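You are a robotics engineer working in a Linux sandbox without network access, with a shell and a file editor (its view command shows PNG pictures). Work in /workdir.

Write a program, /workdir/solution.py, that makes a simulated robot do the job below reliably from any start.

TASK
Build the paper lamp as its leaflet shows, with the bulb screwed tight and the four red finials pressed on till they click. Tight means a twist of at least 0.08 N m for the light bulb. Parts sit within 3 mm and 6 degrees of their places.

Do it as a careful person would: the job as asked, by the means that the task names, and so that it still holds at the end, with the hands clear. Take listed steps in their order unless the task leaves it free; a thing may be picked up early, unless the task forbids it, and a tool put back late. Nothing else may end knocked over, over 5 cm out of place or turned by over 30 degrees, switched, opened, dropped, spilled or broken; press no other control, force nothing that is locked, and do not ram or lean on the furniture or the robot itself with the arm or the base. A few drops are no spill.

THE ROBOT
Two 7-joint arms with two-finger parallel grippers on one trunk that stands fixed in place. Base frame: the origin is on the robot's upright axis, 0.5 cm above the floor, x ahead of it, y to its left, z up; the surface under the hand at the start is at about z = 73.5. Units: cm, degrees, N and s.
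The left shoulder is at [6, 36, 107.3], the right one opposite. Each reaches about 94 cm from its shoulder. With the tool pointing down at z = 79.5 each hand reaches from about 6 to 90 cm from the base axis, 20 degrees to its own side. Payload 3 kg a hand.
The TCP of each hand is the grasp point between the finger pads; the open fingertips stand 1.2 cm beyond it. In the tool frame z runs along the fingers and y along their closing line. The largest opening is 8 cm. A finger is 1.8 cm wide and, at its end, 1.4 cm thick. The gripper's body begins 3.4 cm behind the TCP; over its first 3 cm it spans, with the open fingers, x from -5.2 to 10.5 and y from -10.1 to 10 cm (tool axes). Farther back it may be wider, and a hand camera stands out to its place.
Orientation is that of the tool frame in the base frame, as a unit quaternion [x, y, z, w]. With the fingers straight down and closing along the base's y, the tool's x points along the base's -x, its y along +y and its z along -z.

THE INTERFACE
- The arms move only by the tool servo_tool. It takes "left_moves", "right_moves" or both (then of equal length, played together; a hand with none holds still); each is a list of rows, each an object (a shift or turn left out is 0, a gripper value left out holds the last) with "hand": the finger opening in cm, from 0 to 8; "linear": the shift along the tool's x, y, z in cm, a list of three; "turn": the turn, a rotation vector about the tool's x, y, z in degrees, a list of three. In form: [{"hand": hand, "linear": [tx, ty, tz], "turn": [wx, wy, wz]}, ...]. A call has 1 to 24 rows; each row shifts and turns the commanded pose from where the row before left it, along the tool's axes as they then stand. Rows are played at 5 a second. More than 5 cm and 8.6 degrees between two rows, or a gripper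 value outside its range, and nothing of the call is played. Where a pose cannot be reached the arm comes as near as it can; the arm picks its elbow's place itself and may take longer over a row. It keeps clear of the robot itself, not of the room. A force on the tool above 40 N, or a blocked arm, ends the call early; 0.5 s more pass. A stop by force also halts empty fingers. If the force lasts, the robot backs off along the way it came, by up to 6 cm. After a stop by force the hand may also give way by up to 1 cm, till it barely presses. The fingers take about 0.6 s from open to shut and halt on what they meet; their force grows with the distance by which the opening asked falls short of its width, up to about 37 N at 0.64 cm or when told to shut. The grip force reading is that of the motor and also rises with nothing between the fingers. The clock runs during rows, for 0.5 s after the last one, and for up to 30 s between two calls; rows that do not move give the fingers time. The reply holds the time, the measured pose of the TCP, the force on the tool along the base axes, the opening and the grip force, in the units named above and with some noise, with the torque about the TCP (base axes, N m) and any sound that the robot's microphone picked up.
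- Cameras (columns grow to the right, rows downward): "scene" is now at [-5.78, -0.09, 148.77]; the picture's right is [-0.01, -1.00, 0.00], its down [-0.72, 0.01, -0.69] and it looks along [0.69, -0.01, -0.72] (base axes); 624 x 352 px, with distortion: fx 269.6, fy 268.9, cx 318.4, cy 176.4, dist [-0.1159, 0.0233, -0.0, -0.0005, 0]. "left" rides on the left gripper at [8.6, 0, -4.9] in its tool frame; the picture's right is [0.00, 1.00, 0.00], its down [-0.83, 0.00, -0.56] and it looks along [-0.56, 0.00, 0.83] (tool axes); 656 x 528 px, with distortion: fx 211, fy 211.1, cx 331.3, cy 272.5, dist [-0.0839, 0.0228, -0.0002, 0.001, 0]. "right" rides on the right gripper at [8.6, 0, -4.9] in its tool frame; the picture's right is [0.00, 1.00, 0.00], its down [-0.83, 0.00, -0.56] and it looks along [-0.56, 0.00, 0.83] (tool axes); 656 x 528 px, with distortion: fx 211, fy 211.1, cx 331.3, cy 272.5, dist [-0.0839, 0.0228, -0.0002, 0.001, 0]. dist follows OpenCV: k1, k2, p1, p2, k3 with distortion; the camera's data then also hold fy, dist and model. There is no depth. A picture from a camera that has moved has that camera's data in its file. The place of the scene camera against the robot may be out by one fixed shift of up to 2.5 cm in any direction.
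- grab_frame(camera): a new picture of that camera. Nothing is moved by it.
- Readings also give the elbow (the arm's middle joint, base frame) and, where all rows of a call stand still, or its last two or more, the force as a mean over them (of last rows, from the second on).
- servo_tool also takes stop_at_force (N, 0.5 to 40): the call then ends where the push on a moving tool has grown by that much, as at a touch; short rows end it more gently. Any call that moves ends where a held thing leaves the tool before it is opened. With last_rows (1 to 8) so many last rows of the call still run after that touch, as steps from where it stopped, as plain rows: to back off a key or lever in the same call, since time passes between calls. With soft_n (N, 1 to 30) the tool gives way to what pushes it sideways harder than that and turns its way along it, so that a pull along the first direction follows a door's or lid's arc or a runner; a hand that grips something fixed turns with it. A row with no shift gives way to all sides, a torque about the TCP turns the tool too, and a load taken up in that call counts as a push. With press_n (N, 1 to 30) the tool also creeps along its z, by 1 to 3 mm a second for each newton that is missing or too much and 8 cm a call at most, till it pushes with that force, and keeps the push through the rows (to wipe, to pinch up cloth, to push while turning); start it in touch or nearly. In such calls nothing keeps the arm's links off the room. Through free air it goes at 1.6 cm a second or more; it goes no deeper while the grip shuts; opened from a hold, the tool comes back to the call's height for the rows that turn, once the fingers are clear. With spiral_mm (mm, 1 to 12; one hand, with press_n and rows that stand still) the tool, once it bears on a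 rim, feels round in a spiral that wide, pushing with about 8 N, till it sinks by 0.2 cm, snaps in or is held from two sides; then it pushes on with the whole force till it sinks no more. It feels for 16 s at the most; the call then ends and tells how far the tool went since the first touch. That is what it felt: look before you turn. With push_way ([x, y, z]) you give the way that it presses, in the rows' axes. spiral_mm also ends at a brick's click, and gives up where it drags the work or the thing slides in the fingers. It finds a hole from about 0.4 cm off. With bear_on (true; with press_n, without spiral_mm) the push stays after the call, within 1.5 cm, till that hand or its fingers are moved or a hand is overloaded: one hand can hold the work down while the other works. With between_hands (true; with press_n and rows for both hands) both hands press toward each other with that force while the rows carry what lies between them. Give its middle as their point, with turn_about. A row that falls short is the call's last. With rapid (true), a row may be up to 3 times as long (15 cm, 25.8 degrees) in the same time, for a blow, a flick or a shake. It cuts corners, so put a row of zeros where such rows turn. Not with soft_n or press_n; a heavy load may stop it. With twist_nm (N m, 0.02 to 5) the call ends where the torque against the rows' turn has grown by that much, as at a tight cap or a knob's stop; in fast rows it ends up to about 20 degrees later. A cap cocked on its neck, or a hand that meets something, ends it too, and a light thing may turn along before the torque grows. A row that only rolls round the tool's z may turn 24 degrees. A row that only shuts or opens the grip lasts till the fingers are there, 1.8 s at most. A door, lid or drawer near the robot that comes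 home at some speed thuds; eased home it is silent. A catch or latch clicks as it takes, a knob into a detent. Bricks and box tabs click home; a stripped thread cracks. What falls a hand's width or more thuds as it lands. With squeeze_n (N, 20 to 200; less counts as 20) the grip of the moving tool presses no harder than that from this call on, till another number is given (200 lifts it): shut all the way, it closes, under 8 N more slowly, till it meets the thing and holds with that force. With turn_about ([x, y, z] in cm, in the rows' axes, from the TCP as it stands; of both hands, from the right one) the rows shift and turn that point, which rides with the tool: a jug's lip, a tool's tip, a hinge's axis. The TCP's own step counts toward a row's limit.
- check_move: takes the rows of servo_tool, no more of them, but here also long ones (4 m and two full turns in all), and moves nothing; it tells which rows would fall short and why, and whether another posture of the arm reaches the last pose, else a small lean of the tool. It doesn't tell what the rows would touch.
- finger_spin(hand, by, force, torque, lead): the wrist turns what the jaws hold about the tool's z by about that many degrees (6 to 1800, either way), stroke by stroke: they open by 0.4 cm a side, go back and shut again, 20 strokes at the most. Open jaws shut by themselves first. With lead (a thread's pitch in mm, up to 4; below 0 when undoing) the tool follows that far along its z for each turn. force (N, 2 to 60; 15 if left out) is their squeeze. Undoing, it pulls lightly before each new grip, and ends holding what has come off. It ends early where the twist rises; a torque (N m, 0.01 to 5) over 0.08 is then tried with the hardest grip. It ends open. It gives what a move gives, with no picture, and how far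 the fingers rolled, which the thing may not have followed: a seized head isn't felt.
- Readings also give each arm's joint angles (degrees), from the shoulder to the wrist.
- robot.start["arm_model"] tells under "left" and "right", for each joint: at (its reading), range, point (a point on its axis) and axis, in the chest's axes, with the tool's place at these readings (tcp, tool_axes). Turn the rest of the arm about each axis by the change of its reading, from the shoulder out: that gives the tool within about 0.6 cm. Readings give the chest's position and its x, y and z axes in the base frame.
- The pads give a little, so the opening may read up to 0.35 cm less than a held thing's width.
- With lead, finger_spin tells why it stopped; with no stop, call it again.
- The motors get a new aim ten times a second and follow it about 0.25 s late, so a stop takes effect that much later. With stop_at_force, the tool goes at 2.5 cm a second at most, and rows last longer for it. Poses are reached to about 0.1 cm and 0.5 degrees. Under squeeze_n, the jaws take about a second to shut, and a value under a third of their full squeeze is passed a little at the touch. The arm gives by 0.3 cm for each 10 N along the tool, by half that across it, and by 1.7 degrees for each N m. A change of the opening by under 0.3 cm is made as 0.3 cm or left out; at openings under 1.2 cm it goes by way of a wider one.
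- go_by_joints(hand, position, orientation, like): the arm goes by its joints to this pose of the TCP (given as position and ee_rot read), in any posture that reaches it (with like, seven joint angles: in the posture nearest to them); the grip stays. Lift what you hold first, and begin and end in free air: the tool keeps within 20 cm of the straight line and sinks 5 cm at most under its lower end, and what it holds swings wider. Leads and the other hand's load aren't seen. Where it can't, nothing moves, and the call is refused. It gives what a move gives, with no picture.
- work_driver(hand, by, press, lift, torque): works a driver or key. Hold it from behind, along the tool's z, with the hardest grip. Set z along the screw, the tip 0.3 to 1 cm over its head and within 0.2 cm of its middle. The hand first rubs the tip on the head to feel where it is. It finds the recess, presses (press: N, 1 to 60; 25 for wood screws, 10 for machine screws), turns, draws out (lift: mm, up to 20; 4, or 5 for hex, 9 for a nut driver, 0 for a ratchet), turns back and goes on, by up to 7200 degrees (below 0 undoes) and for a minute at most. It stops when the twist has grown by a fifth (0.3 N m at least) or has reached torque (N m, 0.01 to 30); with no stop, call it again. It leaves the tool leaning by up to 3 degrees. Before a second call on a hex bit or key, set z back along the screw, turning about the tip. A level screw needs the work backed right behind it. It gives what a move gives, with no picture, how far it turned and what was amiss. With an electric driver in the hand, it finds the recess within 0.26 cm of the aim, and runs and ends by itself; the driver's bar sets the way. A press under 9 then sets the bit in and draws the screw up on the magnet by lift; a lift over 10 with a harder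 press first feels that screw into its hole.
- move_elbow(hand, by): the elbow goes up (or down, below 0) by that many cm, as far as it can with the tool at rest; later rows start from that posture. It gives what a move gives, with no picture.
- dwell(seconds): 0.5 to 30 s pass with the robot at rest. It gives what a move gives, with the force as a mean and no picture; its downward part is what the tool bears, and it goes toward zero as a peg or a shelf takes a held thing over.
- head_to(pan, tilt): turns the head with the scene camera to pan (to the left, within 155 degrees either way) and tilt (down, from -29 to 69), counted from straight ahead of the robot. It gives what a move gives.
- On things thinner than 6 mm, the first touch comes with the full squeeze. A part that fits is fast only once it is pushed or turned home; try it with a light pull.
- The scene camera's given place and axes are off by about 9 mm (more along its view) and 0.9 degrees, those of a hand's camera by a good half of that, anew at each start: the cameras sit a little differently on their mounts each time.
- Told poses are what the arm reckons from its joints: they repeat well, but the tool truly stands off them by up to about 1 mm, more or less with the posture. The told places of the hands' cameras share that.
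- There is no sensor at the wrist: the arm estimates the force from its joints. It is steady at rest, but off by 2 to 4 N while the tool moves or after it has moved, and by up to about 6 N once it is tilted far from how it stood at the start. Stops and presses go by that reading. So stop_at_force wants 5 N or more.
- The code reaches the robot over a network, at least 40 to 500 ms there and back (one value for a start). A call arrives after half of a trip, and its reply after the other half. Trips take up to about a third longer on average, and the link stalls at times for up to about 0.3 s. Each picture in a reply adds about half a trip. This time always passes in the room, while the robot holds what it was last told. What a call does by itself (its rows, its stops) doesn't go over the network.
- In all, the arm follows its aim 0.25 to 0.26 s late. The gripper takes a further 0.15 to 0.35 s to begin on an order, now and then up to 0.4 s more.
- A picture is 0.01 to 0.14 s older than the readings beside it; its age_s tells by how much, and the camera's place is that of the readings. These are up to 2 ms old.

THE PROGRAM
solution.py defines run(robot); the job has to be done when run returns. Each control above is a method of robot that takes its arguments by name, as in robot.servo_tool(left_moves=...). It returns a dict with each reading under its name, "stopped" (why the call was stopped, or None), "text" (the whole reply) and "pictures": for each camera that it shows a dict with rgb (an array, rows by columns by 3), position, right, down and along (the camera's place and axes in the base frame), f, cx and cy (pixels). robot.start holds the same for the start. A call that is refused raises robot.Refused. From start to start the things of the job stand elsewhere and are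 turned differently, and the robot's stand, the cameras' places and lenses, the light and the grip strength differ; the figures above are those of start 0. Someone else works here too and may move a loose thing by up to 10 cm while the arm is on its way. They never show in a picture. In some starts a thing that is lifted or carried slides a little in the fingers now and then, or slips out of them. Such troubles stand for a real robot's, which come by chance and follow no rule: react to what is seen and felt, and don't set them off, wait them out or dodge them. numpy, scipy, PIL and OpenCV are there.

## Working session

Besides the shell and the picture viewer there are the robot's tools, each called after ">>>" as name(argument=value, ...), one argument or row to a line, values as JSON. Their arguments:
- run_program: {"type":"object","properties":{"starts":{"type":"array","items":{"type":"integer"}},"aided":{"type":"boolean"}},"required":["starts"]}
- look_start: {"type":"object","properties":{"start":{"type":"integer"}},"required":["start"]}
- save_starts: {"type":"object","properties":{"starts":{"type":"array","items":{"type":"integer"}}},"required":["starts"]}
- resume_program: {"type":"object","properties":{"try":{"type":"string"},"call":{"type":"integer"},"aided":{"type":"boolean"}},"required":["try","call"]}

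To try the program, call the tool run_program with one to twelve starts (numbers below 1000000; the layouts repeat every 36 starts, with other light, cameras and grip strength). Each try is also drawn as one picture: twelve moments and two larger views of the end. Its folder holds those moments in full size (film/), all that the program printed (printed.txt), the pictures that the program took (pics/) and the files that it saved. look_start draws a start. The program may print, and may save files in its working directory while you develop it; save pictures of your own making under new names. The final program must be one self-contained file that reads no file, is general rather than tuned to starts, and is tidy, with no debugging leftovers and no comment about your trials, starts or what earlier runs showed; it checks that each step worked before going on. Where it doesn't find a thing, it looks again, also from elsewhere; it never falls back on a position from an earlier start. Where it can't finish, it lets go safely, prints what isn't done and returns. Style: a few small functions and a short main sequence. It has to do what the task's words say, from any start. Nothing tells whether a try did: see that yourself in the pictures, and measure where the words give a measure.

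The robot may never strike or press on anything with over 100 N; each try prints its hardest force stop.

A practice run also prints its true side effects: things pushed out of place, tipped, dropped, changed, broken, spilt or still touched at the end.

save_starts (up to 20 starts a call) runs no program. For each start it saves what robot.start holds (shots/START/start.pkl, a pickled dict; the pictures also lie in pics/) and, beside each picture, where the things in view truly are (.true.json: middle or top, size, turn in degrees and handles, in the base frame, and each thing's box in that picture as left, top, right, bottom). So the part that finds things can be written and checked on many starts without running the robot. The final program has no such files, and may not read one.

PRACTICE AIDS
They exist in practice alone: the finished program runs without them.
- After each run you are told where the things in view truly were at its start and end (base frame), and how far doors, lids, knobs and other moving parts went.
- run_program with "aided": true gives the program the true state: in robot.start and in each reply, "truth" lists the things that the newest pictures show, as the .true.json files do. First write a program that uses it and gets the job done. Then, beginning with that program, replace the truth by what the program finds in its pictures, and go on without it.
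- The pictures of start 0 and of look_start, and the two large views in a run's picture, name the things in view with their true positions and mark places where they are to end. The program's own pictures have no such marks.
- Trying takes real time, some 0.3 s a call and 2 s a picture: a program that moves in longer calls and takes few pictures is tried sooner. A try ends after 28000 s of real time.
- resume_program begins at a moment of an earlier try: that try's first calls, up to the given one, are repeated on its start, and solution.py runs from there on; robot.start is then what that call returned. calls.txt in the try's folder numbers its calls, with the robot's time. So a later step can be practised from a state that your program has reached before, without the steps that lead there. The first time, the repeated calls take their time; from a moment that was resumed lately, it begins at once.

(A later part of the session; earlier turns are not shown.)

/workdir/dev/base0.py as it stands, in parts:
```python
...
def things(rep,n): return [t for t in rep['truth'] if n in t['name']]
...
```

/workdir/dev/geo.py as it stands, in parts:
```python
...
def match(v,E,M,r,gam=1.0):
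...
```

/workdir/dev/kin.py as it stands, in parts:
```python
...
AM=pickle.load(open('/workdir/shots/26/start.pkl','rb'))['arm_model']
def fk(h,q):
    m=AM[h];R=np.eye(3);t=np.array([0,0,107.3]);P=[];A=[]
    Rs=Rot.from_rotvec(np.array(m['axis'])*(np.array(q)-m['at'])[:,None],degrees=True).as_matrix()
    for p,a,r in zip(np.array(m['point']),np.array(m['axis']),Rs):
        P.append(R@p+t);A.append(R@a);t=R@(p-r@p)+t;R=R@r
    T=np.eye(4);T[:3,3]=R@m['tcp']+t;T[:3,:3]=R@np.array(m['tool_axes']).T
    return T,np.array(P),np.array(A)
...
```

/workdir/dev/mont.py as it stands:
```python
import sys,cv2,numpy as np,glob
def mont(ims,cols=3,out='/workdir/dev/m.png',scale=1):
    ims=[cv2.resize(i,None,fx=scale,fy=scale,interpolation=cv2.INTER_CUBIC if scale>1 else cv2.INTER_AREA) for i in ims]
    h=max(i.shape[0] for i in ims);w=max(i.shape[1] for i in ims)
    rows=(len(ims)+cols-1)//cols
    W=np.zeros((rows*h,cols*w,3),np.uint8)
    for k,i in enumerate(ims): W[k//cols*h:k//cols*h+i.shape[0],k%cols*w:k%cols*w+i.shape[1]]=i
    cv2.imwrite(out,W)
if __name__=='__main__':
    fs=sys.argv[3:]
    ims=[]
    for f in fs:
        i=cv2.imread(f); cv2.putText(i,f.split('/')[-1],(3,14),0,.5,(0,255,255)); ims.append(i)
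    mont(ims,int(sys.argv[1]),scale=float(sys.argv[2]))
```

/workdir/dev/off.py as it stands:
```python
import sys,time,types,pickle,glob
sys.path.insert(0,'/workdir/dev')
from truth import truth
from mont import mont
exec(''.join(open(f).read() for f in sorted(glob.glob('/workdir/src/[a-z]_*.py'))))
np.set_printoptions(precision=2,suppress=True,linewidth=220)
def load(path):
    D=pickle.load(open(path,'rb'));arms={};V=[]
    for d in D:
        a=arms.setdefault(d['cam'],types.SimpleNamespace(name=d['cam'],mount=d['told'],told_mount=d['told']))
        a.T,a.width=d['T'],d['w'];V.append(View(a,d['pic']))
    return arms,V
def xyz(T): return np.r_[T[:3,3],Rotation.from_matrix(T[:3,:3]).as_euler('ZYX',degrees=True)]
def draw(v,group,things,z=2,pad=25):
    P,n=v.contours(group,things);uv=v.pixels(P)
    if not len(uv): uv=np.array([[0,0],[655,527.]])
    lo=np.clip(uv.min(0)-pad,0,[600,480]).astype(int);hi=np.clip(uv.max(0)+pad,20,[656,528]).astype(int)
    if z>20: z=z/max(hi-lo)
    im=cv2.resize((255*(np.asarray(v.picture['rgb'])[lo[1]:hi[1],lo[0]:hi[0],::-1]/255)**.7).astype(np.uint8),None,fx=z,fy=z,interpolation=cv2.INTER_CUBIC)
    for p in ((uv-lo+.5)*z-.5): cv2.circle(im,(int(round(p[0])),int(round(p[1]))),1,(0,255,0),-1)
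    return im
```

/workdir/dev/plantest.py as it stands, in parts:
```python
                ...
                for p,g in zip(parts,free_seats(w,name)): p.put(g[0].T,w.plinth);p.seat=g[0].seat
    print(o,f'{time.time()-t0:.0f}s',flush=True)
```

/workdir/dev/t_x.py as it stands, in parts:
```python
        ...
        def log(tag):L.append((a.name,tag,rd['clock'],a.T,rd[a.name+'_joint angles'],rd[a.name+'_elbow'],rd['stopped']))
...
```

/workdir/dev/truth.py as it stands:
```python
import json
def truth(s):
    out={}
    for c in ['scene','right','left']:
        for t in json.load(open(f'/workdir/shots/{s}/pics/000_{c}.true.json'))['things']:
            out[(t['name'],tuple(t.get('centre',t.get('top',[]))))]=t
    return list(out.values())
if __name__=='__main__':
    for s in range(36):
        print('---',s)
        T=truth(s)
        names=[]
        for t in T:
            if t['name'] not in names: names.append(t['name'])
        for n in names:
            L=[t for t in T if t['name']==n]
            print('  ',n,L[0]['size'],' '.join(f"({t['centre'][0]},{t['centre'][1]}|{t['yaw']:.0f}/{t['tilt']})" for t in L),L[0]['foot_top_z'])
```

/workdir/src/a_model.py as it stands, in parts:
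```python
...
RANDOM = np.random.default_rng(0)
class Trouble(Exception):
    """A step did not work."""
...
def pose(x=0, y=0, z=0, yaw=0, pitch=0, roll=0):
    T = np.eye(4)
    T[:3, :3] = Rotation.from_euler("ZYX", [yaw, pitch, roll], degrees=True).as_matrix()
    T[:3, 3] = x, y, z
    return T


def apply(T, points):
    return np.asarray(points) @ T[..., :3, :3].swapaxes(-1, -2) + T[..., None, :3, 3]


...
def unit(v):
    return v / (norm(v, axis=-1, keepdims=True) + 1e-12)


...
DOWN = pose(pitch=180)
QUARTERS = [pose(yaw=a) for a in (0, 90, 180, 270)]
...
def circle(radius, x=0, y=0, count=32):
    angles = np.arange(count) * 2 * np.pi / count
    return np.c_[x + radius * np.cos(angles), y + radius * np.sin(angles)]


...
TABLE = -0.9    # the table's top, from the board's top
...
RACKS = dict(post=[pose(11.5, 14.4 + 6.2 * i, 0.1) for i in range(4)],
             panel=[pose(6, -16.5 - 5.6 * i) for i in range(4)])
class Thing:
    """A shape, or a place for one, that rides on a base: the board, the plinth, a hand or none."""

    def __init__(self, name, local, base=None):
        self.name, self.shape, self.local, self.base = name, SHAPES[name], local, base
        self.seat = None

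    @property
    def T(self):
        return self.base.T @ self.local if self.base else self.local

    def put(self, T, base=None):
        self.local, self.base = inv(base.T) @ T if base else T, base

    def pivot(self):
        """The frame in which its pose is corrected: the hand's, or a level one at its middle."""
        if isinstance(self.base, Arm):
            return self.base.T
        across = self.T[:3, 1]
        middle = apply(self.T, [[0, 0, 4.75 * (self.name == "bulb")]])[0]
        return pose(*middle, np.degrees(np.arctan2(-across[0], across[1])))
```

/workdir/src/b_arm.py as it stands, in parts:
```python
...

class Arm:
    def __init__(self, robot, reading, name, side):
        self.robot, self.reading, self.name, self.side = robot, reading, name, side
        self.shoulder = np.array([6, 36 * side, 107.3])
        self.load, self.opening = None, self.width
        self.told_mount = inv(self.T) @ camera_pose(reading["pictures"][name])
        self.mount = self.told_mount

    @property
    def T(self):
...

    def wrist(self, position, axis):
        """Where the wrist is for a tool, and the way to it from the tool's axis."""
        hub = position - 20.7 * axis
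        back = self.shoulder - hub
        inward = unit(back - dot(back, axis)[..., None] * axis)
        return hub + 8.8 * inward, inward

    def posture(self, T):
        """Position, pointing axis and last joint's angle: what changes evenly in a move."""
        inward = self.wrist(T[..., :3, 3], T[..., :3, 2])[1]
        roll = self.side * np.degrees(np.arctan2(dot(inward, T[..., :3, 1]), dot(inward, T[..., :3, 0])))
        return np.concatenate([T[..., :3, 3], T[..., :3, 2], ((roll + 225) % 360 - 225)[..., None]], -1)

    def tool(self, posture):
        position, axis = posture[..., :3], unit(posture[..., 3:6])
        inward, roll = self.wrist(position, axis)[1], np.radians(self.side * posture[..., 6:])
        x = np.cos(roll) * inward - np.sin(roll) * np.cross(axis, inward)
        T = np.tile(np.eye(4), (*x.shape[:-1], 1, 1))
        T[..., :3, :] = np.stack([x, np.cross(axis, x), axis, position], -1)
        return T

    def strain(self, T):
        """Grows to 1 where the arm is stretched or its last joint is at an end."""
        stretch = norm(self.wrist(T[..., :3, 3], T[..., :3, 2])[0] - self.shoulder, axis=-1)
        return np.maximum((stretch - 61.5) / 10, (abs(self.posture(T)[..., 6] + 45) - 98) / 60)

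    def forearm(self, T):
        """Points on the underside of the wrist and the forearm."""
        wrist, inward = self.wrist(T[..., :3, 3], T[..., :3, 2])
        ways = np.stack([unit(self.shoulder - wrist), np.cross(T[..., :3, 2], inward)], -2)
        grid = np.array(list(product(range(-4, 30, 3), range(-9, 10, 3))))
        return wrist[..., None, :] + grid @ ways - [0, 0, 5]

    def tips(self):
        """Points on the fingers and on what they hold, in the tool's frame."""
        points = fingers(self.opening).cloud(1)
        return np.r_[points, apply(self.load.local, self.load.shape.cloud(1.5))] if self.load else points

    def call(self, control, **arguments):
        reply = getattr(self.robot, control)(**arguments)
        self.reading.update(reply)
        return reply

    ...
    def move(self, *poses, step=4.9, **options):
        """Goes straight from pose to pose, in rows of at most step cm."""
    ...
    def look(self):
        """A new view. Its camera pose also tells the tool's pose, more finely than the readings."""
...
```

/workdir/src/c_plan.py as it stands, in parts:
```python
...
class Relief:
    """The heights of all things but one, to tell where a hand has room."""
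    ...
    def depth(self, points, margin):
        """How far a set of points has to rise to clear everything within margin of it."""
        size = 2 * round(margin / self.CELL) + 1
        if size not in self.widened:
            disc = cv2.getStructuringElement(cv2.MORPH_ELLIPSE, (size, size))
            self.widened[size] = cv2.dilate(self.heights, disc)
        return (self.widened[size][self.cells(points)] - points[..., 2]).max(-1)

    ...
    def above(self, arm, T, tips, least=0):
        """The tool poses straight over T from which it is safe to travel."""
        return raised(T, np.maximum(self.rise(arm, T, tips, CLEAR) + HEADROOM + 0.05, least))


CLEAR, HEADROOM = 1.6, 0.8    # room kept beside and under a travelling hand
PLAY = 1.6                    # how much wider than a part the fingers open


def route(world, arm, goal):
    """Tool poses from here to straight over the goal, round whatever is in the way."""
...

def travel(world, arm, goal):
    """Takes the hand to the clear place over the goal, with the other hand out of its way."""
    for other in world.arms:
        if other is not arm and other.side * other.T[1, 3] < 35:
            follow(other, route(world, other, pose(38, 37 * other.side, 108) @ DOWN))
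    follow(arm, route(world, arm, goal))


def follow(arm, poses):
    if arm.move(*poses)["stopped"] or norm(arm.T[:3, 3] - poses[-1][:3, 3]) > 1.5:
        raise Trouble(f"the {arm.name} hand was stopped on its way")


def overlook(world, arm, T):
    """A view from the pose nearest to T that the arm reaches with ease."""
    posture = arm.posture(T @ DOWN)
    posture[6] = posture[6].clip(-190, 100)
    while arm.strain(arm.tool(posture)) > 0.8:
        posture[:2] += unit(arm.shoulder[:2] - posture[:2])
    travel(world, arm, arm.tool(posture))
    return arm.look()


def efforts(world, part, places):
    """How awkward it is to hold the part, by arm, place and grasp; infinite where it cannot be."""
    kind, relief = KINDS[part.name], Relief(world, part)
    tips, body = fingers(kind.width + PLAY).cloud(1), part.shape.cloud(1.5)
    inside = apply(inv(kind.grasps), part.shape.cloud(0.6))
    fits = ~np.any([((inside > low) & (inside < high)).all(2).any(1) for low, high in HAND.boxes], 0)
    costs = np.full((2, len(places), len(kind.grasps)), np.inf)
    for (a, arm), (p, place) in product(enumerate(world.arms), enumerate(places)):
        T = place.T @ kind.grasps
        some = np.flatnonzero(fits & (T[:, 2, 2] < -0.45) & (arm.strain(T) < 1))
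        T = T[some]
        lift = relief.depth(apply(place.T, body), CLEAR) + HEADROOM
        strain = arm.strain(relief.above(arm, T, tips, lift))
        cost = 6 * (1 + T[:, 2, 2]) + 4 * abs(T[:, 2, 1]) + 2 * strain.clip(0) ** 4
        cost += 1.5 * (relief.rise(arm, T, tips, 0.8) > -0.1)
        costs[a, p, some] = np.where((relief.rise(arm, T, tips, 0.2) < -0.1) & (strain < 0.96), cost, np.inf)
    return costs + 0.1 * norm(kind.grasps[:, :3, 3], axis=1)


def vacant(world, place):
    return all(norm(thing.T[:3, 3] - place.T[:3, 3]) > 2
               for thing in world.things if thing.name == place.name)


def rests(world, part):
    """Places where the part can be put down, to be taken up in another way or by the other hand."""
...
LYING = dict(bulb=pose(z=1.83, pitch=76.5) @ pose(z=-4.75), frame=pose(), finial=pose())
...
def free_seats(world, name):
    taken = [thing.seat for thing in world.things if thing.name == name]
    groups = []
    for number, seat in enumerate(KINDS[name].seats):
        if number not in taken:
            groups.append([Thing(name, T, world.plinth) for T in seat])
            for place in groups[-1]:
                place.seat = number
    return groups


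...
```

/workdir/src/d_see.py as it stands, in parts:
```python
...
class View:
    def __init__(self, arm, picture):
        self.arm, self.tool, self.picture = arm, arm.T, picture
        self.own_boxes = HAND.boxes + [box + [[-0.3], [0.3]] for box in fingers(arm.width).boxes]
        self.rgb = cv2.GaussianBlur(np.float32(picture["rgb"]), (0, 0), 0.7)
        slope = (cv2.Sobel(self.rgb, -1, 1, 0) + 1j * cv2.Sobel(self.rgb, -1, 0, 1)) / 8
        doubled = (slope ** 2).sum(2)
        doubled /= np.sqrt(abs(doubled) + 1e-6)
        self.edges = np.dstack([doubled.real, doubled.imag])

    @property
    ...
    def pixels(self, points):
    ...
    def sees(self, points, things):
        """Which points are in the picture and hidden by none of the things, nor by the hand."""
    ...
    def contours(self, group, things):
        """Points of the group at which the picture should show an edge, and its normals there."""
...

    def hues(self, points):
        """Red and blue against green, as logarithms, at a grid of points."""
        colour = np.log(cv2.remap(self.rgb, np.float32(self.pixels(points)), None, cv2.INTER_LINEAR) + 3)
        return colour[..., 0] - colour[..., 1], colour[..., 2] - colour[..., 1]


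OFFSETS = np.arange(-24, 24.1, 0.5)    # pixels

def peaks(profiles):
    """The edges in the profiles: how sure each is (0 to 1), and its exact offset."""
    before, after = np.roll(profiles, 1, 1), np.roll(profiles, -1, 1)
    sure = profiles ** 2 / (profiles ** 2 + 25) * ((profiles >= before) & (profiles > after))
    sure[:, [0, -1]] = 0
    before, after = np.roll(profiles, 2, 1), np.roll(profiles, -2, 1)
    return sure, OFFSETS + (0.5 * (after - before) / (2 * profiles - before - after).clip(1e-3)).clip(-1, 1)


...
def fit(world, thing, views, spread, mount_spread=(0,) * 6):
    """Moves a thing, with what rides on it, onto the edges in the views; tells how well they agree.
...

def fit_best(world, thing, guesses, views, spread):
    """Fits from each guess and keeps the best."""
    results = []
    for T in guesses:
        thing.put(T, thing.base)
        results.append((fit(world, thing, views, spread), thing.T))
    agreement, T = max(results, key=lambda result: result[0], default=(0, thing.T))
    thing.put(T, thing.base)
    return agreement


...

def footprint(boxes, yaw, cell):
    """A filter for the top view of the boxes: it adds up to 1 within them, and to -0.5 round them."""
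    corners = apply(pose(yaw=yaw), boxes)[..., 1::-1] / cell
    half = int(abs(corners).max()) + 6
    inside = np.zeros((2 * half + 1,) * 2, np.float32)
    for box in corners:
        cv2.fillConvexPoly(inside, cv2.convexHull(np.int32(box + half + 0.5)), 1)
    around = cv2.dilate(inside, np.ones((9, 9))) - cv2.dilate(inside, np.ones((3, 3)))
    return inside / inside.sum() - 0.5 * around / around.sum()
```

```bash
cd /workdir/dev; cat > s3.py <<'E'
from off import *
for s,r in [(8,'011'),(12,'011'),(23,'012'),(9,'012'),(20,'012')]:
    arms,V=load(f'../runs/{r}_start{s}/views.pkl')
    print(s,[(round(float(np.median(norm(v.edges,axis=2))),2),round(float(np.percentile(norm(v.edges,axis=2),25)),2),int(v.rgb.mean())) for v in (V[4],V[5],V[11],V[12])])
E
python3 s3.py; cat lay.py | head -40; ls ../runs/011_start12 ../runs/011_start12/pics | head -20; cat ../runs/011_start12/pics/*right.json | head -c 700; head -12 ../runs/011_start12/calls.txt | cut -c1-200
```

```text
8 [(1.44, 0.69, 112), (1.11, 0.58, 90), (1.89, 1.03, 129), (1.82, 1.02, 121)]
12 [(2.62, 1.56, 120), (2.38, 1.46, 105), (1.85, 1.02, 144), (1.8, 1.02, 123)]
23 [(3.22, 1.7, 141), (2.37, 1.43, 118), (2.5, 1.37, 116), (2.1, 1.22, 122)]
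9 [(1.97, 1.04, 142), (1.66, 0.96, 121), (2.65, 1.44, 165), (2.82, 1.61, 150)]
20 [(1.62, 0.92, 104), (1.54, 0.87, 122), (2.49, 1.26, 144), (2.13, 1.26, 115)]
import sys,pickle; sys.path.insert(0,'dev')
from truth import truth
import numpy as np, cv2
W=np.full((6*260,6*360,3),255,np.uint8)
for s in range(36):
    T=truth(s)
    b=[t for t in T if 'board' in t['name']]
    if b: b=b[0]
    else:
        ps=sorted([t for t in T if 'post' in t['name']],key=lambda t:-t['centre'][1]); a=np.radians(ps[0]['yaw']+90)
        b=dict(yaw=ps[0]['yaw'],centre=list(np.round(np.array(ps[0]['centre'][:2])-np.array([[np.cos(a),-np.sin(a)],[np.sin(a),np.cos(a)]])@[11.5,33],1)))
    a=np.radians(b['yaw']+90); R=np.array([[np.cos(a),np.sin(a)],[-np.sin(a),np.cos(a)]])
    o=f"{s} B({b['centre'][0]},{b['centre'][1]},{b['yaw']+90:.0f}) "
    for n,k in [('lamp plinth','P'),('top frame','F'),('light bulb','L'),('red finial','r'),('paper lamp leaflet','leaf')]:
        for t in T:
            if t['name']==n:
                p=R@(np.array(t['centre'][:2])-b['centre'][:2])
                o+=f"{k}({p[0]:.0f},{p[1]:.0f}"+(f"|{(t['yaw']-b['yaw']-90)%360:.0f}" if k!='r' else '')+(f"/{t['tilt']}" if t['tilt'] else '')+") "
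    print(o, {t['name'] for t in T}-{'lamp plinth','top frame','light bulb','red finial','paper lamp leaflet','blue work board','grooved post','paper panel'})
    im=np.full((260,360,3),255,np.uint8)
    def px(p): return (int(180-p[1]*2.8),int(260-(p[0]-20)*2.8))
    for t in sorted(T,key=lambda t:-t['size'][0]):
        a=np.radians(t['yaw']);R=np.array([[np.cos(a),-np.sin(a)],[np.sin(a),np.cos(a)]])
        c=[px(np.array(t['centre'][:2])+R@(np.array(t['size'][:2])*q/2)) for q in [(1,1),(1,-1),(-1,-1),(-1,1)]]
        col={'red finial':(0,0,255),'light bulb':(0,160,0)}.get(t['name'],(0,0,0))
        cv2.polylines(im,[np.array(c)],True,col,2 if col!=(0,0,0) else 1)
    cv2.putText(im,str(s),(2,15),0,.6,(0,0,0))
    W[s//6*260:s//6*260+260,s%6*360:s%6*360+360]=im
cv2.imwrite('dev/m.png',W)
../runs/011_start12:
calls.txt
film
film.png
pics
printed.txt
solution.py
views.pkl

../runs/011_start12/pics:
000_left.json
000_left.png
000_right.json
000_right.png
000_scene.json
000_scene.png
002_left.json
002_left.png
004_right.json
004_right.png
{"position": [46.6, -24.42, 116.22], "right": [-0.0002, 1.0, -0.0005], "down": [0.8267, 0.0004, 0.5626], "along": [0.5626, -0.0003, -0.8267], "f": 211.0, "cx": 331.3, "cy": 272.5, "fy": 211.1, "dist": [-0.0839, 0.0228, -0.0002, 0.001, 0], "model": "radial", "age_s": 0.023}{"position": [41.38, -22.02, 116.98], "right": [0.0003, 1.0, -0.0006], "down": [0.8264, 0.0001, 0.5631], "along": [0.5631, -0.0007, -0.8264], "f": 211.0, "cx": 331.3, "cy": 272.5, "fy": 211.1, "dist": [-0.0839, 0.0228, -0.0002, 0.001, 0], "model": "radial", "age_s": 0.035}{"position": [44.83, -16.13, 95.82], "right": [0.0049, 1.0, -0.0], "down": [0.5084, -0.0025, 0.8611], "along": [0.8611, -0.0042, -0.5084], "f": 211.0, "cx1 1.9 s servo_tool
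2 2.0 s grab_frame
3 3.5 s servo_tool
4 3.6 s grab_frame
5 3.7 s grab_frame
6 5.8 s servo_tool
7 9.0 s servo_tool
8 9.1 s grab_frame
9 13.6 s servo_tool
10 13.7 s grab_frame
11 16.8 s servo_tool
12 16.9 s grab_frame
```

```bash
cd /workdir; python3 - <<'E'
s=open('src/d_see.py').read()
s=s.replace('''        self.edges = np.dstack([doubled.real, doubled.imag])
''','''        self.edges = np.dstack([doubled.real, doubled.imag]) / (2 + 1.5 * np.percentile(abs(doubled), 25))
''')
s=s.replace("sure = profiles ** 2 / (profiles ** 2 + 25) *","sure = profiles ** 4 / (profiles ** 4 + 1) *")
a=s.index('def fit_best');b=s.index('def footprint')
s=s[:a]+'''def match(world, thing, views, spread):
    """Fits a thing, and tells from 0 to 1 how well both its edges and its colour agree."""
    agreement = fit(world, thing, views, spread)
    core = apply(thing.T, [0.4 * np.array(corner) + 0.6 * box.mean(0)
                           for box in thing.shape.boxes for corner in product(*box.T)])
    others = [t for t in world.things if t is not thing]
    right = np.concatenate([view.shows(thing.name, core[None])[0, view.sees(core, others)] for view in views])
    return agreement * (right.sum() + 0.5) / (len(right) + 0.5)


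def best_match(world, thing, guesses, views, spread):
    """Fits from each guess and keeps the best result that is not in another thing's place."""
    results = [(0, thing.T)]
    for T in guesses:
        thing.put(T, thing.base)
        results.append((match(world, thing, views, spread) * vacant(world, thing), thing.T))
    score, T = max(results, key=lambda result: result[0])
    thing.put(T, thing.base)
    return score


def sightings(world, thing, views, yaws):
    """Poses on the work surface at which the views show the thing's colour and outline, best first."""
    cell, lying = 0.4, LYING.get(thing.name, pose())
    boxes = [apply(lying, list(product(*box.T))) for box in thing.shape.boxes]
    grid = np.dstack(np.mgrid[-40:40:cell, -64:64:cell])
    points = apply(world.board.T, np.dstack([grid, np.full(grid.shape[:2], np.mean(boxes, (0, 1))[2])]))
    region = np.ones(grid.shape[:2], bool)
    if thing is not world.board:
        region = (abs(grid - [4, 0]) < [23, 52]).all(2)
        region &= Relief(world, thing).depth(points[:, :, None], 0.2) < 0
    votes, counts = np.zeros((2, *region.shape), np.float32)
    others = [t for t in world.things if t not in (thing, world.board) and t.base is not thing]
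    for view in views:
        seen = region.copy()
        seen[region] = view.sees(points[region], others)
        votes += seen * (2.0 * view.shows(thing.name, points) - 1)
        counts += seen
    if thing.name not in COLOURS:    # wood is as brown as the table round the board
        votes *= (abs(grid) < [17, 38]).all(2)
    scores = np.array([cv2.filter2D(votes / (counts + 0.5), -1, footprint(boxes, yaw, cell),
                                    borderType=cv2.BORDER_CONSTANT) for yaw in yaws])
    best, turn, found = scores.max(0), scores.argmax(0), []
    while best.max() > 0.4 * scores.max() > 0 and len(found) < 4:
        at = np.unravel_index(best.argmax(), best.shape)
        z = 0 if thing is world.board or (abs(grid[at]) < (17.3, 38.3)).all() else TABLE
        found.append(world.board.T @ pose(*grid[at], z, yaws[turn[at]]) @ lying)
        best[norm(grid - grid[at], axis=2) < np.abs(boxes).max()] = 0
    return found


'''+s[b:]
a=s.index('    def hues');b=s.index('OFFSETS = ')
s=s[:a]+'''    def shows(self, name, points):
        """Where, on a grid of points, the picture has the colour of such a thing."""
        colour = np.log(cv2.remap(self.rgb, np.float32(self.pixels(points)), None, cv2.INTER_LINEAR) + 3)
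        red, blue = colour[..., 0] - colour[..., 1], colour[..., 2] - colour[..., 1]
        return COLOURS[name](red, blue) if name in COLOURS else blue - red < 0.08


COLOURS = dict(board=lambda red, blue: blue - red > 0.1,
               bulb=lambda red, blue: (abs(red) < 0.13) & (blue > -0.22) & (blue - red < 0.13),
               finial=lambda red, blue: red > 0.62,
               leaflet=lambda red, blue: red < 0.62)
'''+s[b:]
open('src/d_see.py','w').write(s)
s=open('src/c_plan.py').read()
s=s.replace("for thing in world.things if thing.name == place.name)","for thing in world.things if thing.name == place.name and thing is not place)")
open('src/c_plan.py','w').write(s)
E
cd dev; cat > s1.py <<'E'
from off import *
cal=pickle.load(open('cal.pkl','rb'))
_m=match;SC=[]
def match2(*a):
    r=_m(*a);SC.append(r);return r
import off;off.match=match2
for s,r in [(8,'011'),(12,'011'),(23,'012'),(9,'012'),(20,'012')]:
    arms,V=load(f'../runs/{r}_start{s}/views.pkl');t0=time.time();TR=truth(s)
    w=types.SimpleNamespace();w.board=Thing('board',pose(60,0,75));w.things=[w.board]+[Thing(n,R,w.board) for n in RACKS for R in RACKS[n]]
    def rep(t,a):
        c=apply(t.T,[[0,0,dict(plinth=2.62,board=.35,frame=.7,bulb=3.3,finial=1.25).get(t.name,0)]])[0]
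        e=min([c-x['centre'] for x in TR if t.name in x['name']],key=norm,default='')
        print(f'  {t.name} {a:.2f}',e,xyz(t.T)[3:5].round(),np.array(SC),f'{time.time()-t0:.1f}s');SC.clear()
    print(s)
    w.board.put(sightings(w,w.board,V[:2],range(-30,31,2))[0]);rep(w.board,fit(w,w.board,V[:2],(1,1,.8,1.5,0,0)))
    w.plinth=Thing('plinth',pose());S=sightings(w,w.plinth,V[:2],range(0,90,5))
    rep(w.plinth,best_match(w,w.plinth,[S[0]@pose(yaw=a) for a in range(-30,60,15)],V[:2],(1,1,.3,4,0,0)));w.things.append(w.plinth)
    lf=Thing('leaflet',pose());rep(lf,best_match(w,lf,[w.board.T@pose(21,y,TABLE,0,-63) for y in(-10,-5,0,5,10)],V[:2],(2,2.5,0,6,0,0)));w.things.append(lf)
    for a in arms.values():
        vs=[v for v in V if v.arm is a]
        rep(w.plinth,fit(w,w.plinth,vs,(.5,.5,.5,1,0,0),(.4,.4,.6,.5,.5,.5)));print('     mount err',xyz(inv(cal[s][1][a.name])@a.mount))
    rep(w.board,fit(w,w.board,V,(.5,.5,.5,1,0,0)))
    for n,yaws,sp in [('frame',range(0,90,5),(1,1,.1,4,0,0)),('bulb',range(0,360,15),(.6,.6,.4,12,4,0))]+[('finial',[0],(.4,.4,.2,0,0,0))]*5:
        t=Thing(n,pose());rep(t,best_match(w,t,sightings(w,t,V,yaws),V,sp));w.things.append(t)
    pickle.dump(([(t.name,t.T) for t in w.things],{h:a.mount for h,a in arms.items()}),open(f'w{s}.pkl','wb'))
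E
python3 s1.py
```

```text
8
  board 0.39 [-0.34  0.13  0.21] [-13.   0.] [] 0.3s
  plinth 0.54 [-0.12  0.27 -0.13] [-13.   0.] [0.16 0.42 0.54 0.42 0.18 0.14] 0.7s
  leaflet 0.40  [ -3. -63.] [0.23 0.26 0.4  0.35 0.23] 0.9s
  plinth 0.70 [ 0.02  0.08 -0.05] [-14.   0.] [] 1.3s
     mount err [ 0.04 -0.03  0.02 -0.01 -0.09 -0.03]
  plinth 0.68 [ 0.01  0.1  -0.11] [-14.   0.] [] 1.6s
     mount err [-0.02 -0.13  0.1  -0.02  0.04 -0.13]
  board 0.43 [-0.08  0.04 -0.09] [-14.   0.] [] 2.5s
  frame 0.74 [-0.07  0.08 -0.12] [50.  0.] [0.74] 2.9s
  bulb 0.61 [-0.11  0.09  0.01] [158.  77.] [0.61 0.28 0.36 0.29] 3.8s
  finial 0.72 [-0.05  0.12 -0.04] [-14.   0.] [0.72 0.61 0.68 0.58] 4.4s
  finial 0.68 [-0.02  0.06 -0.08] [-14.   0.] [0.61 0.68 0.58 0.72] 5.0s
  finial 0.61 [-0.07  0.13 -0.07] [-14.   0.] [0.61 0.58 0.68 0.72] 5.7s
  finial 0.58 [-0.03 -0.01 -0.15] [-14.   0.] [0.58 0.68 0.61 0.72] 6.3s
  finial 0.00 [-43.6   10.8  -74.95] [0. 0.] [0.68 0.61 0.72 0.58] 6.9s
12
  board 0.36 [ 0.14  0.33 -0.78] [-3.  0.] [] 0.2s
  plinth 0.44 [ 0.19  0.37 -0.96] [-3.  0.] [0.19 0.23 0.44 0.24 0.2  0.15] 0.7s
  leaflet 0.50  [-11. -63.] [0.25 0.5  0.5  0.36 0.29] 0.8s
  plinth 0.60 [0.05 0.   0.03] [-3.  0.] [] 1.1s
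     mount err [-0.02 -0.07  0.04 -0.03  0.03 -0.12]
  plinth 0.69 [ 0.08 -0.05 -0.02] [-3.  0.] [] 1.4s
     mount err [-0.1  -0.06  0.06  0.05  0.18 -0.03]
  board 0.44 [ 0.08 -0.    0.01] [-3.  0.] [] 2.3s
  frame 0.69 [ 0.04  0.03 -0.11] [32.  0.] [0.69] 2.8s
  bulb 0.48 [-0.01 -0.01  0.08] [-128.   70.] [0.48 0.28 0.16 0.23] 3.6s
  finial 0.65 [ 0.01  0.01 -0.03] [-3.  0.] [0.57 0.57 0.61 0.65] 4.3s
  finial 0.61 [-0.05  0.02 -0.05] [-3.  0.] [0.57 0.57 0.61] 4.9s
  finial 0.57 [ 0.01  0.03 -0.03] [-3.  0.] [0.57 0.57 0.61] 5.4s
  finial 0.57 [ 0.08 -0.06  0.02] [-3.  0.] [0.57 0.61 0.57] 6.0s
  finial 0.00 [10.09 10.65  0.08] [-3.  0.] [0.61 0.57 0.55 0.  ] 6.8s
23
  board 0.35 [ 1.14 -0.64 -0.82] [4. 0.] [] 0.3s
  plinth 0.48 [ 1.18 -0.29 -1.02] [3. 0.] [0.16 0.28 0.48 0.26 0.14 0.14] 0.8s
  leaflet 0.55 [ -7.94  -1.73 -14.07] [  5. -63.] [0.37 0.4  0.4  0.55 0.54] 1.0s
  plinth 0.62 [0.11 0.04 0.06] [3. 0.] [] 1.3s
     mount err [-0.06  0.14 -0.08 -0.29  0.2   0.19]
  plinth 0.74 [ 0.07  0.02 -0.08] [3. 0.] [] 1.6s
     mount err [-0.02 -0.07  0.03 -0.05  0.01 -0.08]
  board 0.42 [0.03 0.03 0.  ] [5. 0.] [] 2.5s
  frame 0.66 [-0.02  0.03 -0.03] [74.  0.] [0.66] 3.0s
  bulb 0.56 [-0.06  0.02  0.05] [174.  76.] [0.56 0.14 0.34 0.29] 3.8s
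  finial 0.67 [ 0.16 -0.01 -0.11] [5. 0.] [0.66 0.59 0.67 0.41] 4.5s
  finial 0.65 [ 0.06 -0.03 -0.04] [5. 0.] [0.65 0.59 0.41 0.66] 5.1s
  finial 0.59 [0.04 0.04 0.04] [5. 0.] [0.59 0.41 0.65 0.66] 5.8s
  finial 0.41 [13.31  3.52  0.88] [5. 0.] [0.41 0.65 0.59 0.66] 6.5s
  finial 0.00 [-43.     1.4  -75.85] [0. 0.] [0.65 0.59 0.67 0.38] 7.2s
9
  board 0.33 [-0.23  0.61 -0.05] [6. 0.] [] 0.3s
  plinth 0.41 [-0.13 -0.45  0.12] [6. 0.] [0.2  0.27 0.41 0.27 0.21 0.13] 0.7s
  leaflet 0.45  [  5. -63.] [0.42 0.45 0.33 0.34 0.3 ] 0.9s
  plinth 0.69 [0.04 0.   0.04] [6. 0.] [] 1.2s
     mount err [ 0.03  0.02 -0.03 -0.02 -0.07  0.04]
  plinth 0.73 [ 0.02  0.06 -0.09] [6. 0.] [] 1.5s
     mount err [ 0.05 -0.09  0.02 -0.17 -0.06 -0.06]
  board 0.44 [-0.05 -0.01 -0.04] [6. 0.] [] 2.5s
  frame 0.77 [-0.01  0.04 -0.18] [8. 0.] [0.77] 2.9s
  bulb 0.53 [0.08 0.06 0.03] [36. 76.] [0.53 0.18 0.24 0.04] 3.7s
  finial 0.66 [ 0.06 -0.04  0.03] [6. 0.] [0.63 0.58 0.66 0.6 ] 4.4s
  finial 0.63 [-0.02 -0.09  0.  ] [6. 0.] [0.63 0.59 0.6 ] 4.9s
  finial 0.60 [-0.02 -0.01 -0.03] [6. 0.] [0.59 0.6  0.63] 5.5s
  finial 0.58 [ 0.    0.   -0.04] [6. 0.] [0.58 0.63] 5.9s
  finial 0.00 [ 8.53 17.44 -0.04] [6. 0.] [0.58 0.63 0.   0.  ] 6.7s
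20
  board 0.32 [-0.06 -0.62  0.38] [12.  0.] [] 0.3s
  plinth 0.47 [-0.16 -0.64  0.41] [13.  0.] [0.15 0.46 0.47 0.47 0.19 0.15] 0.7s
  leaflet 0.48  [  9. -63.] [0.33 0.33 0.42 0.48 0.41] 0.9s
  plinth 0.66 [0.05 0.02 0.19] [13.  0.] [] 1.2s
     mount err [ 0.05 -0.01 -0.01 -0.13 -0.07 -0.07]
  plinth 0.66 [ 0.01 -0.03  0.05] [13.  0.] [] 1.6s
     mount err [-0.02 -0.13  0.14  0.08  0.01 -0.12]
  board 0.44 [0.02 0.02 0.13] [13.  0.] [] 2.5s
  frame 0.69 [0.04 0.05 0.13] [25.  0.] [0.69] 2.9s
  bulb 0.48 [-0.03  0.07  0.14] [142.  74.] [0.48 0.15 0.18 0.29] 3.7s
  finial 0.65 [0.09 0.01 0.12] [13.  0.] [0.61 0.65 0.61 0.64] 4.4s
  finial 0.64 [ 0.05 -0.04  0.09] [13.  0.] [0.61 0.61 0.64 0.65] 5.1s
  finial 0.61 [-0.    0.02  0.18] [13.  0.] [0.61 0.61 0.64 0.65] 5.8s
  finial 0.61 [0.06 0.   0.11] [13.  0.] [0.61 0.64 0.65 0.62] 6.5s
  finial 0.00 [-54.6  -18.4  -74.35] [0. 0.] [0.64 0.65 0.62 0.63] 7.3s
```

```bash
cd /workdir/dev; cat > s4.py <<'E'
from off import *
ims=[]
print([t['centre'] for t in truth(23) if 'finial' in t['name']])
for s,r,k in [(23,'012',-2),(23,'012',-6),(12,'011',-6),(8,'011',-6)]:
    arms,V=load(f'../runs/{r}_start{s}/views.pkl');L,M=pickle.load(open(f'w{s}.pkl','rb'))
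    for h in M:arms[h].mount=M[h]
    th=[Thing(n,T) for n,T in L[:-1]];t=Thing(*L[k]);th[k+1]=t
    print(t.name,xyz(inv(th[0].T)@t.T))
    vs=sorted(V,key=lambda v:-len(v.contours([t],th)[0]))[:4]
    ims+=[draw(v,[t],th,260,15) for v in vs]
mont(ims,4)
E
python3 s4.py
```

```text
[[45.0, -15.7, 77.1], [43.0, -1.4, 77.1], [59.5, -33.2, 76.2]]
finial [ 10.95 -37.63  -0.02   0.     0.     0.  ]
bulb [ -2.04   9.35   0.7  169.46  75.99   0.01]
bulb [  19.23   34.89    0.19 -125.15   69.87   -4.65]
bulb [ 24.16  27.32  -0.   171.91  76.81  -0.53]
```

View /workdir/dev/m.png

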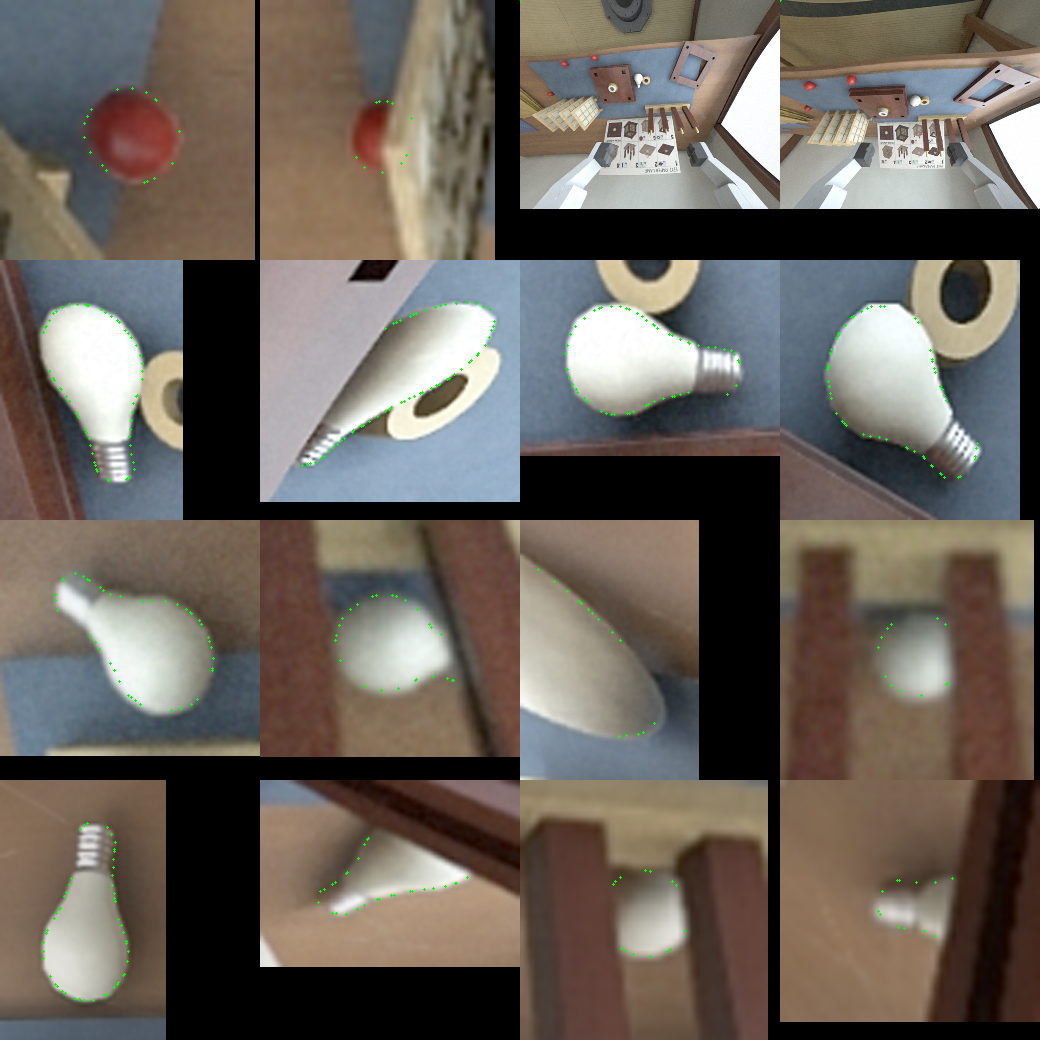

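```bash
cd /workdir/dev; cat > s5.py <<'E'
from off import *
for s,r in [(8,'011'),(12,'011'),(23,'012'),(9,'012'),(20,'012')]:
    arms,V=load(f'../runs/{r}_start{s}/views.pkl');L,M=pickle.load(open(f'w{s}.pkl','rb'))
    for h in M:arms[h].mount=M[h]
    w=types.SimpleNamespace(things=[Thing(n,T) for n,T in L[:-1]]);w.board=w.things[0];t0=time.time()
    o=f'{s}';o2='  dark'
    for t in w.things:
        if t.name=='post':
            T=t.T;sc=[]
            for q in QUARTERS: t.put(T@q);sc.append(fit(w,t,V,(.15,.15,0,2,.7,.7)))
            o+=f' {np.array(sc)}'
            t.put(t.T@inv(q));D=[]
            for q in QUARTERS:
                d=[]
                for v in V:
                    P=apply(t.T@q,np.array([[[1.2,y,z] for z in np.arange(3,16,.5)] for y in(0,-.8,.8)]))
                    e=apply(inv(t.T@q),v.T[None,:3,3])[0]
                    if e[0]<1.2*abs(e[1]) or e[0]<5: continue
                    ok=v.sees(P.reshape(-1,3),w.things).reshape(3,-1).all(0)
                    g=np.log(cv2.remap(v.rgb,np.float32(v.pixels(P)),None,cv2.INTER_LINEAR).sum(2)+3)
                    d+=list((g[1:].min(0)-g[0])[ok])
                D.append(np.mean(d) if d else np.nan)
            o2+=f' {np.array(D)}'
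    print(o,f'{time.time()-t0:.0f}s');print(o2)
    o='  '
    for t in w.things:
        if t.name=='panel':
            T=t.T;a=fit(w,t,V,(.3,.1,0,1,0,2));o+=f' {a:.2f} {xyz(inv(T)@t.T)[[0,1,3,5]]}'
    print(o)
E
python3 s5.py
```

```text
8 [0.41 0.34 0.38 0.46] [0.41 0.36 0.29 0.37] [0.41 0.37 0.33 0.4 ] [0.44 0.4  0.36 0.47] 4s
  dark [  nan  0.02 -0.01  0.94] [ 0.63   nan -0.04  0.04] [ 0.34   nan -0.04  0.01] [  nan   nan -0.01  0.7 ]
   0.66 [ 0.04 -0.03 -0.12  1.94] 0.58 [ 0.05 -0.01  0.04  2.08] 0.51 [ 0.01  0.04 -0.06  2.26] 0.52 [ 0.05  0.01 -0.18  2.11]
12 [0.42 0.34 0.39 0.49] [0.42 0.39 0.3  0.4 ] [0.41 0.39 0.32 0.4 ] [0.39 0.34 0.37 0.47] 4s
  dark [ nan 0.02 0.   0.98] [ 0.64   nan -0.03  0.06] [ 0.47   nan -0.03 -0.01] [  nan   nan -0.01  0.89]
   0.71 [-0.01 -0.03 -0.12  2.05] 0.63 [-0.01 -0.07 -0.12  1.97] 0.55 [-0.01 -0.05 -0.08  2.07] 0.55 [-0.02 -0.04 -0.08  2.13]
23 [0.39 0.32 0.36 0.45] [0.4  0.34 0.3  0.39] [0.41 0.37 0.31 0.41] [0.42 0.38 0.39 0.48] 4s
  dark [  nan  0.02 -0.02  0.88] [ 0.65   nan -0.04  0.  ] [ 0.41   nan -0.04 -0.02] [  nan   nan -0.02  1.29]
   0.54 [ 0.04 -0.04 -0.02  2.17] 0.54 [-0.04 -0.06 -0.25  1.98] 0.51 [-0.01 -0.08 -0.08  1.72] 0.49 [-0.02 -0.07 -0.01  1.74]
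9 [0.39 0.34 0.39 0.47] [0.38 0.37 0.28 0.35] [0.37 0.35 0.31 0.37] [0.41 0.36 0.4  0.49] 4s
  dark [  nan   nan -0.01  0.97] [ 0.84   nan -0.05 -0.11] [ 0.58   nan -0.03 -0.01] [ 1.4    nan -0.    1.17]
   0.59 [-0.   -0.07  0.04  1.73] 0.56 [-0.01  0.   -0.05  2.04] 0.53 [-0.01  0.01 -0.19  2.13] 0.52 [-0.04 -0.05  0.06  1.91]
20 [0.39 0.34 0.38 0.47] [0.43 0.39 0.3  0.4 ] [0.42 0.37 0.3  0.4 ] [0.4  0.35 0.41 0.51] 4s
  dark [  nan   nan -0.01  1.03] [ 0.58   nan -0.04 -0.  ] [ 0.52   nan -0.04  0.01] [  nan   nan -0.01  1.32]
   0.62 [ 0.03 -0.04  0.04  2.07] 0.49 [ 0.01 -0.11 -0.06  1.85] 0.47 [ 0.04 -0.15  0.16  1.72] 0.47 [-0.04 -0.07  0.09  1.89]
```

```bash
cd /workdir; python3 - <<'E'
s=open('src/a_model.py').read()
s=s.replace('''        return pose(*middle, np.degrees(np.arctan2(-across[0], across[1])))

''','''        return pose(*middle, np.degrees(np.arctan2(-across[0], across[1])))


class World:
    """The arms, and the things as they were last seen."""

    def __init__(self, robot):
        reading = dict(robot.start)
        self.arms = [Arm(robot, reading, "left", 1), Arm(robot, reading, "right", -1)]
        self.board, self.plinth = Thing("board", pose(60, 0, 75)), Thing("plinth", pose(60, 0, 75))
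        self.things = [self.board, Thing("wall", pose(), self.board)]
        self.things += [Thing(name, T, self.board) for name in RACKS for T in RACKS[name]]

    def named(self, name):
        return [thing for thing in self.things if thing.name == name]

    def on_board(self, T):
        return (inv(self.board.T) @ T)[..., :3, 3]

''')
open('src/a_model.py','w').write(s)

s=open('src/b_arm.py').read()
a=s.index('    def forearm');b=s.index('    def tips')
s=s[:a]+'''    def forearm(self, T):
        """Points under the wrist and the forearm, and round the elbow when that points up."""
        wrist, inward = self.wrist(T[..., :3, 3], T[..., :3, 2])
        out = wrist - self.shoulder
        ways = np.stack([-unit(out), np.cross(T[..., :3, 2], inward)], -2)
        under = wrist[..., None, :] + list(product(range(-4, 30, 3), range(-9, 10, 3))) @ ways - [0, 0, 5]
        span = norm(out, axis=-1, keepdims=True)
        along = ((span ** 2 + UPPER_ARM ** 2 - FOREARM ** 2) / (2 * span)).clip(-UPPER_ARM, UPPER_ARM)
        up = unit([0, 0, 1] - out * out[..., 2:] / span ** 2)
        elbow = self.shoulder + along * unit(out) + np.sqrt(UPPER_ARM ** 2 - along ** 2) * up
        return np.concatenate([under, elbow[..., None, :] + np.c_[circle(9, count=12), [0] * 12]], -2)

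'''+s[b:]
s=s.replace('''class Arm:
''','''UPPER_ARM, FOREARM = 32.7, 39.3


class Arm:
''')
s=s.replace('''    def wrist(self''','''    @property
    def joints(self):
        return self.reading[self.name + "_joint angles"]

    def wrist(self''')
open('src/b_arm.py','w').write(s)

s=open('src/c_plan.py').read()
a=s.index('def travel');b=s.index('def efforts')
s=s[:a]+'''def follow(arm, poses):
    if arm.move(*poses)["stopped"] or norm(arm.T[:3, 3] - poses[-1][:3, 3]) > 1.5:
        raise Trouble(f"the {arm.name} hand was stopped on its way")


def easy_pose(world, arm, T):
    """A pose like T that the arm reaches with ease, clear of the trunk and of all things."""
    postures = np.tile(arm.posture(T), (500, 1))
    postures[:, :2] += np.linspace(0, 40, 500)[:, None] * unit(RANDOM.normal(size=(500, 2)))
    postures[:, 6] = postures[:, 6].clip(-190, 100)
    poses = Relief(world, arm.load).above(arm, arm.tool(postures), arm.tips())
    easy = (arm.strain(poses) < 0.8) & (apply(poses, [[0, 0, -20]])[:, 0, 0] > 32)
    easy &= arm.side * world.on_board(poses)[:, 1] > -OVERLAP
    if not easy.any():
        raise Trouble(f"the {arm.name} hand has no room there")
    return poses[easy.argmax()]


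def park(world, arm):
    """Takes a hand to its end of the board and sets its elbow upright."""
    T = easy_pose(world, arm, world.board.T @ pose(-2, 42 * arm.side, 32, 90 * arm.side) @ DOWN)
    follow(arm, route(world, arm, T))
    swing, lift, twist, bend, _, tilt, _ = arm.joints
    if abs(twist) > 10:
        way = T[:2, 3] - arm.shoulder[:2]
        heading = np.degrees(np.arctan2(way[1], way[0])) + arm.facing
        arm.call("go_by_joints", hand=arm.name, position=T[:3, 3].tolist(),
                 orientation=Rotation.from_matrix(T[:3, :3]).as_quat().tolist(),
                 like=[heading, lift, 0, bend, 0, tilt, arm.posture(T)[6]])
    arm.parked = True


def travel(world, arm, goal):
    """Takes the hand to the clear place over the goal, with the other hand out of its way."""
    for other in world.arms:
        if other is not arm and not other.parked:
            park(world, other)
    if abs(arm.joints[2]) > 25 and not arm.load:
        park(world, arm)
    arm.parked = False
    follow(arm, route(world, arm, goal))


def overlook(world, arm, T):
    travel(world, arm, easy_pose(world, arm, T @ DOWN))
    return arm.look()


'''+s[b:]
s=s.replace('''PLAY = 1.6                    # how much wider than a part the fingers open
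''','''PLAY = 1.6                    # how much wider than a part the fingers open
OVERLAP = 20                  # how far a hand may go into the other's half of the board
''')
s=s.replace("for thing in world.things if thing.name == place.name and thing is not place)","for thing in world.named(place.name) if thing is not place)")
s=s.replace("taken = [thing.seat for thing in world.things if thing.name == name]","taken = [thing.seat for thing in world.named(name)]")
open('src/c_plan.py','w').write(s)
E
cd dev; python3 - <<'E'
from kin import *
np.set_printoptions(precision=2,suppress=True,linewidth=200)
for h in AM:
    print(h,AM[h]['range'],np.array(AM[h]['axis'][0]))
    for q in ([0,0,0,120,0,60,0],[30,0,0,120,0,60,0]):
        T,P,A=fk(h,q);print(q,T[:3,3],P[1],P[3])
E
```

```text
left [[-164.0, 164.0], [-99.0, 99.0], [-164.0, 164.0], [6.0, 174.0], [-164.0, 164.0], [-33.0, 179.0], [-209.0, 119.0]] [ 0.  0. -1.]
[0, 0, 0, 120, 0, 60, 0] [ 60.43  36.01 106.14] [  6.   36.  107.3] [ 14.25  36.   138.9 ]
[30, 0, 0, 120, 0, 60, 0] [ 53.14   8.79 106.14] [  6.   36.  107.3] [ 13.14  31.88 138.9 ]
right [[-164.0, 164.0], [-99.0, 99.0], [-164.0, 164.0], [6.0, 174.0], [-164.0, 164.0], [-33.0, 179.0], [-209.0, 119.0]] [0. 0. 1.]
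[0, 0, 0, 120, 0, 60, 0] [ 60.44 -35.99 106.14] [  6.  -36.  107.3] [ 14.25 -36.   138.9 ]
[30, 0, 0, 120, 0, 60, 0] [ 53.14  -8.77 106.14] [  6.  -36.  107.3] [ 13.15 -31.88 138.9 ]
```

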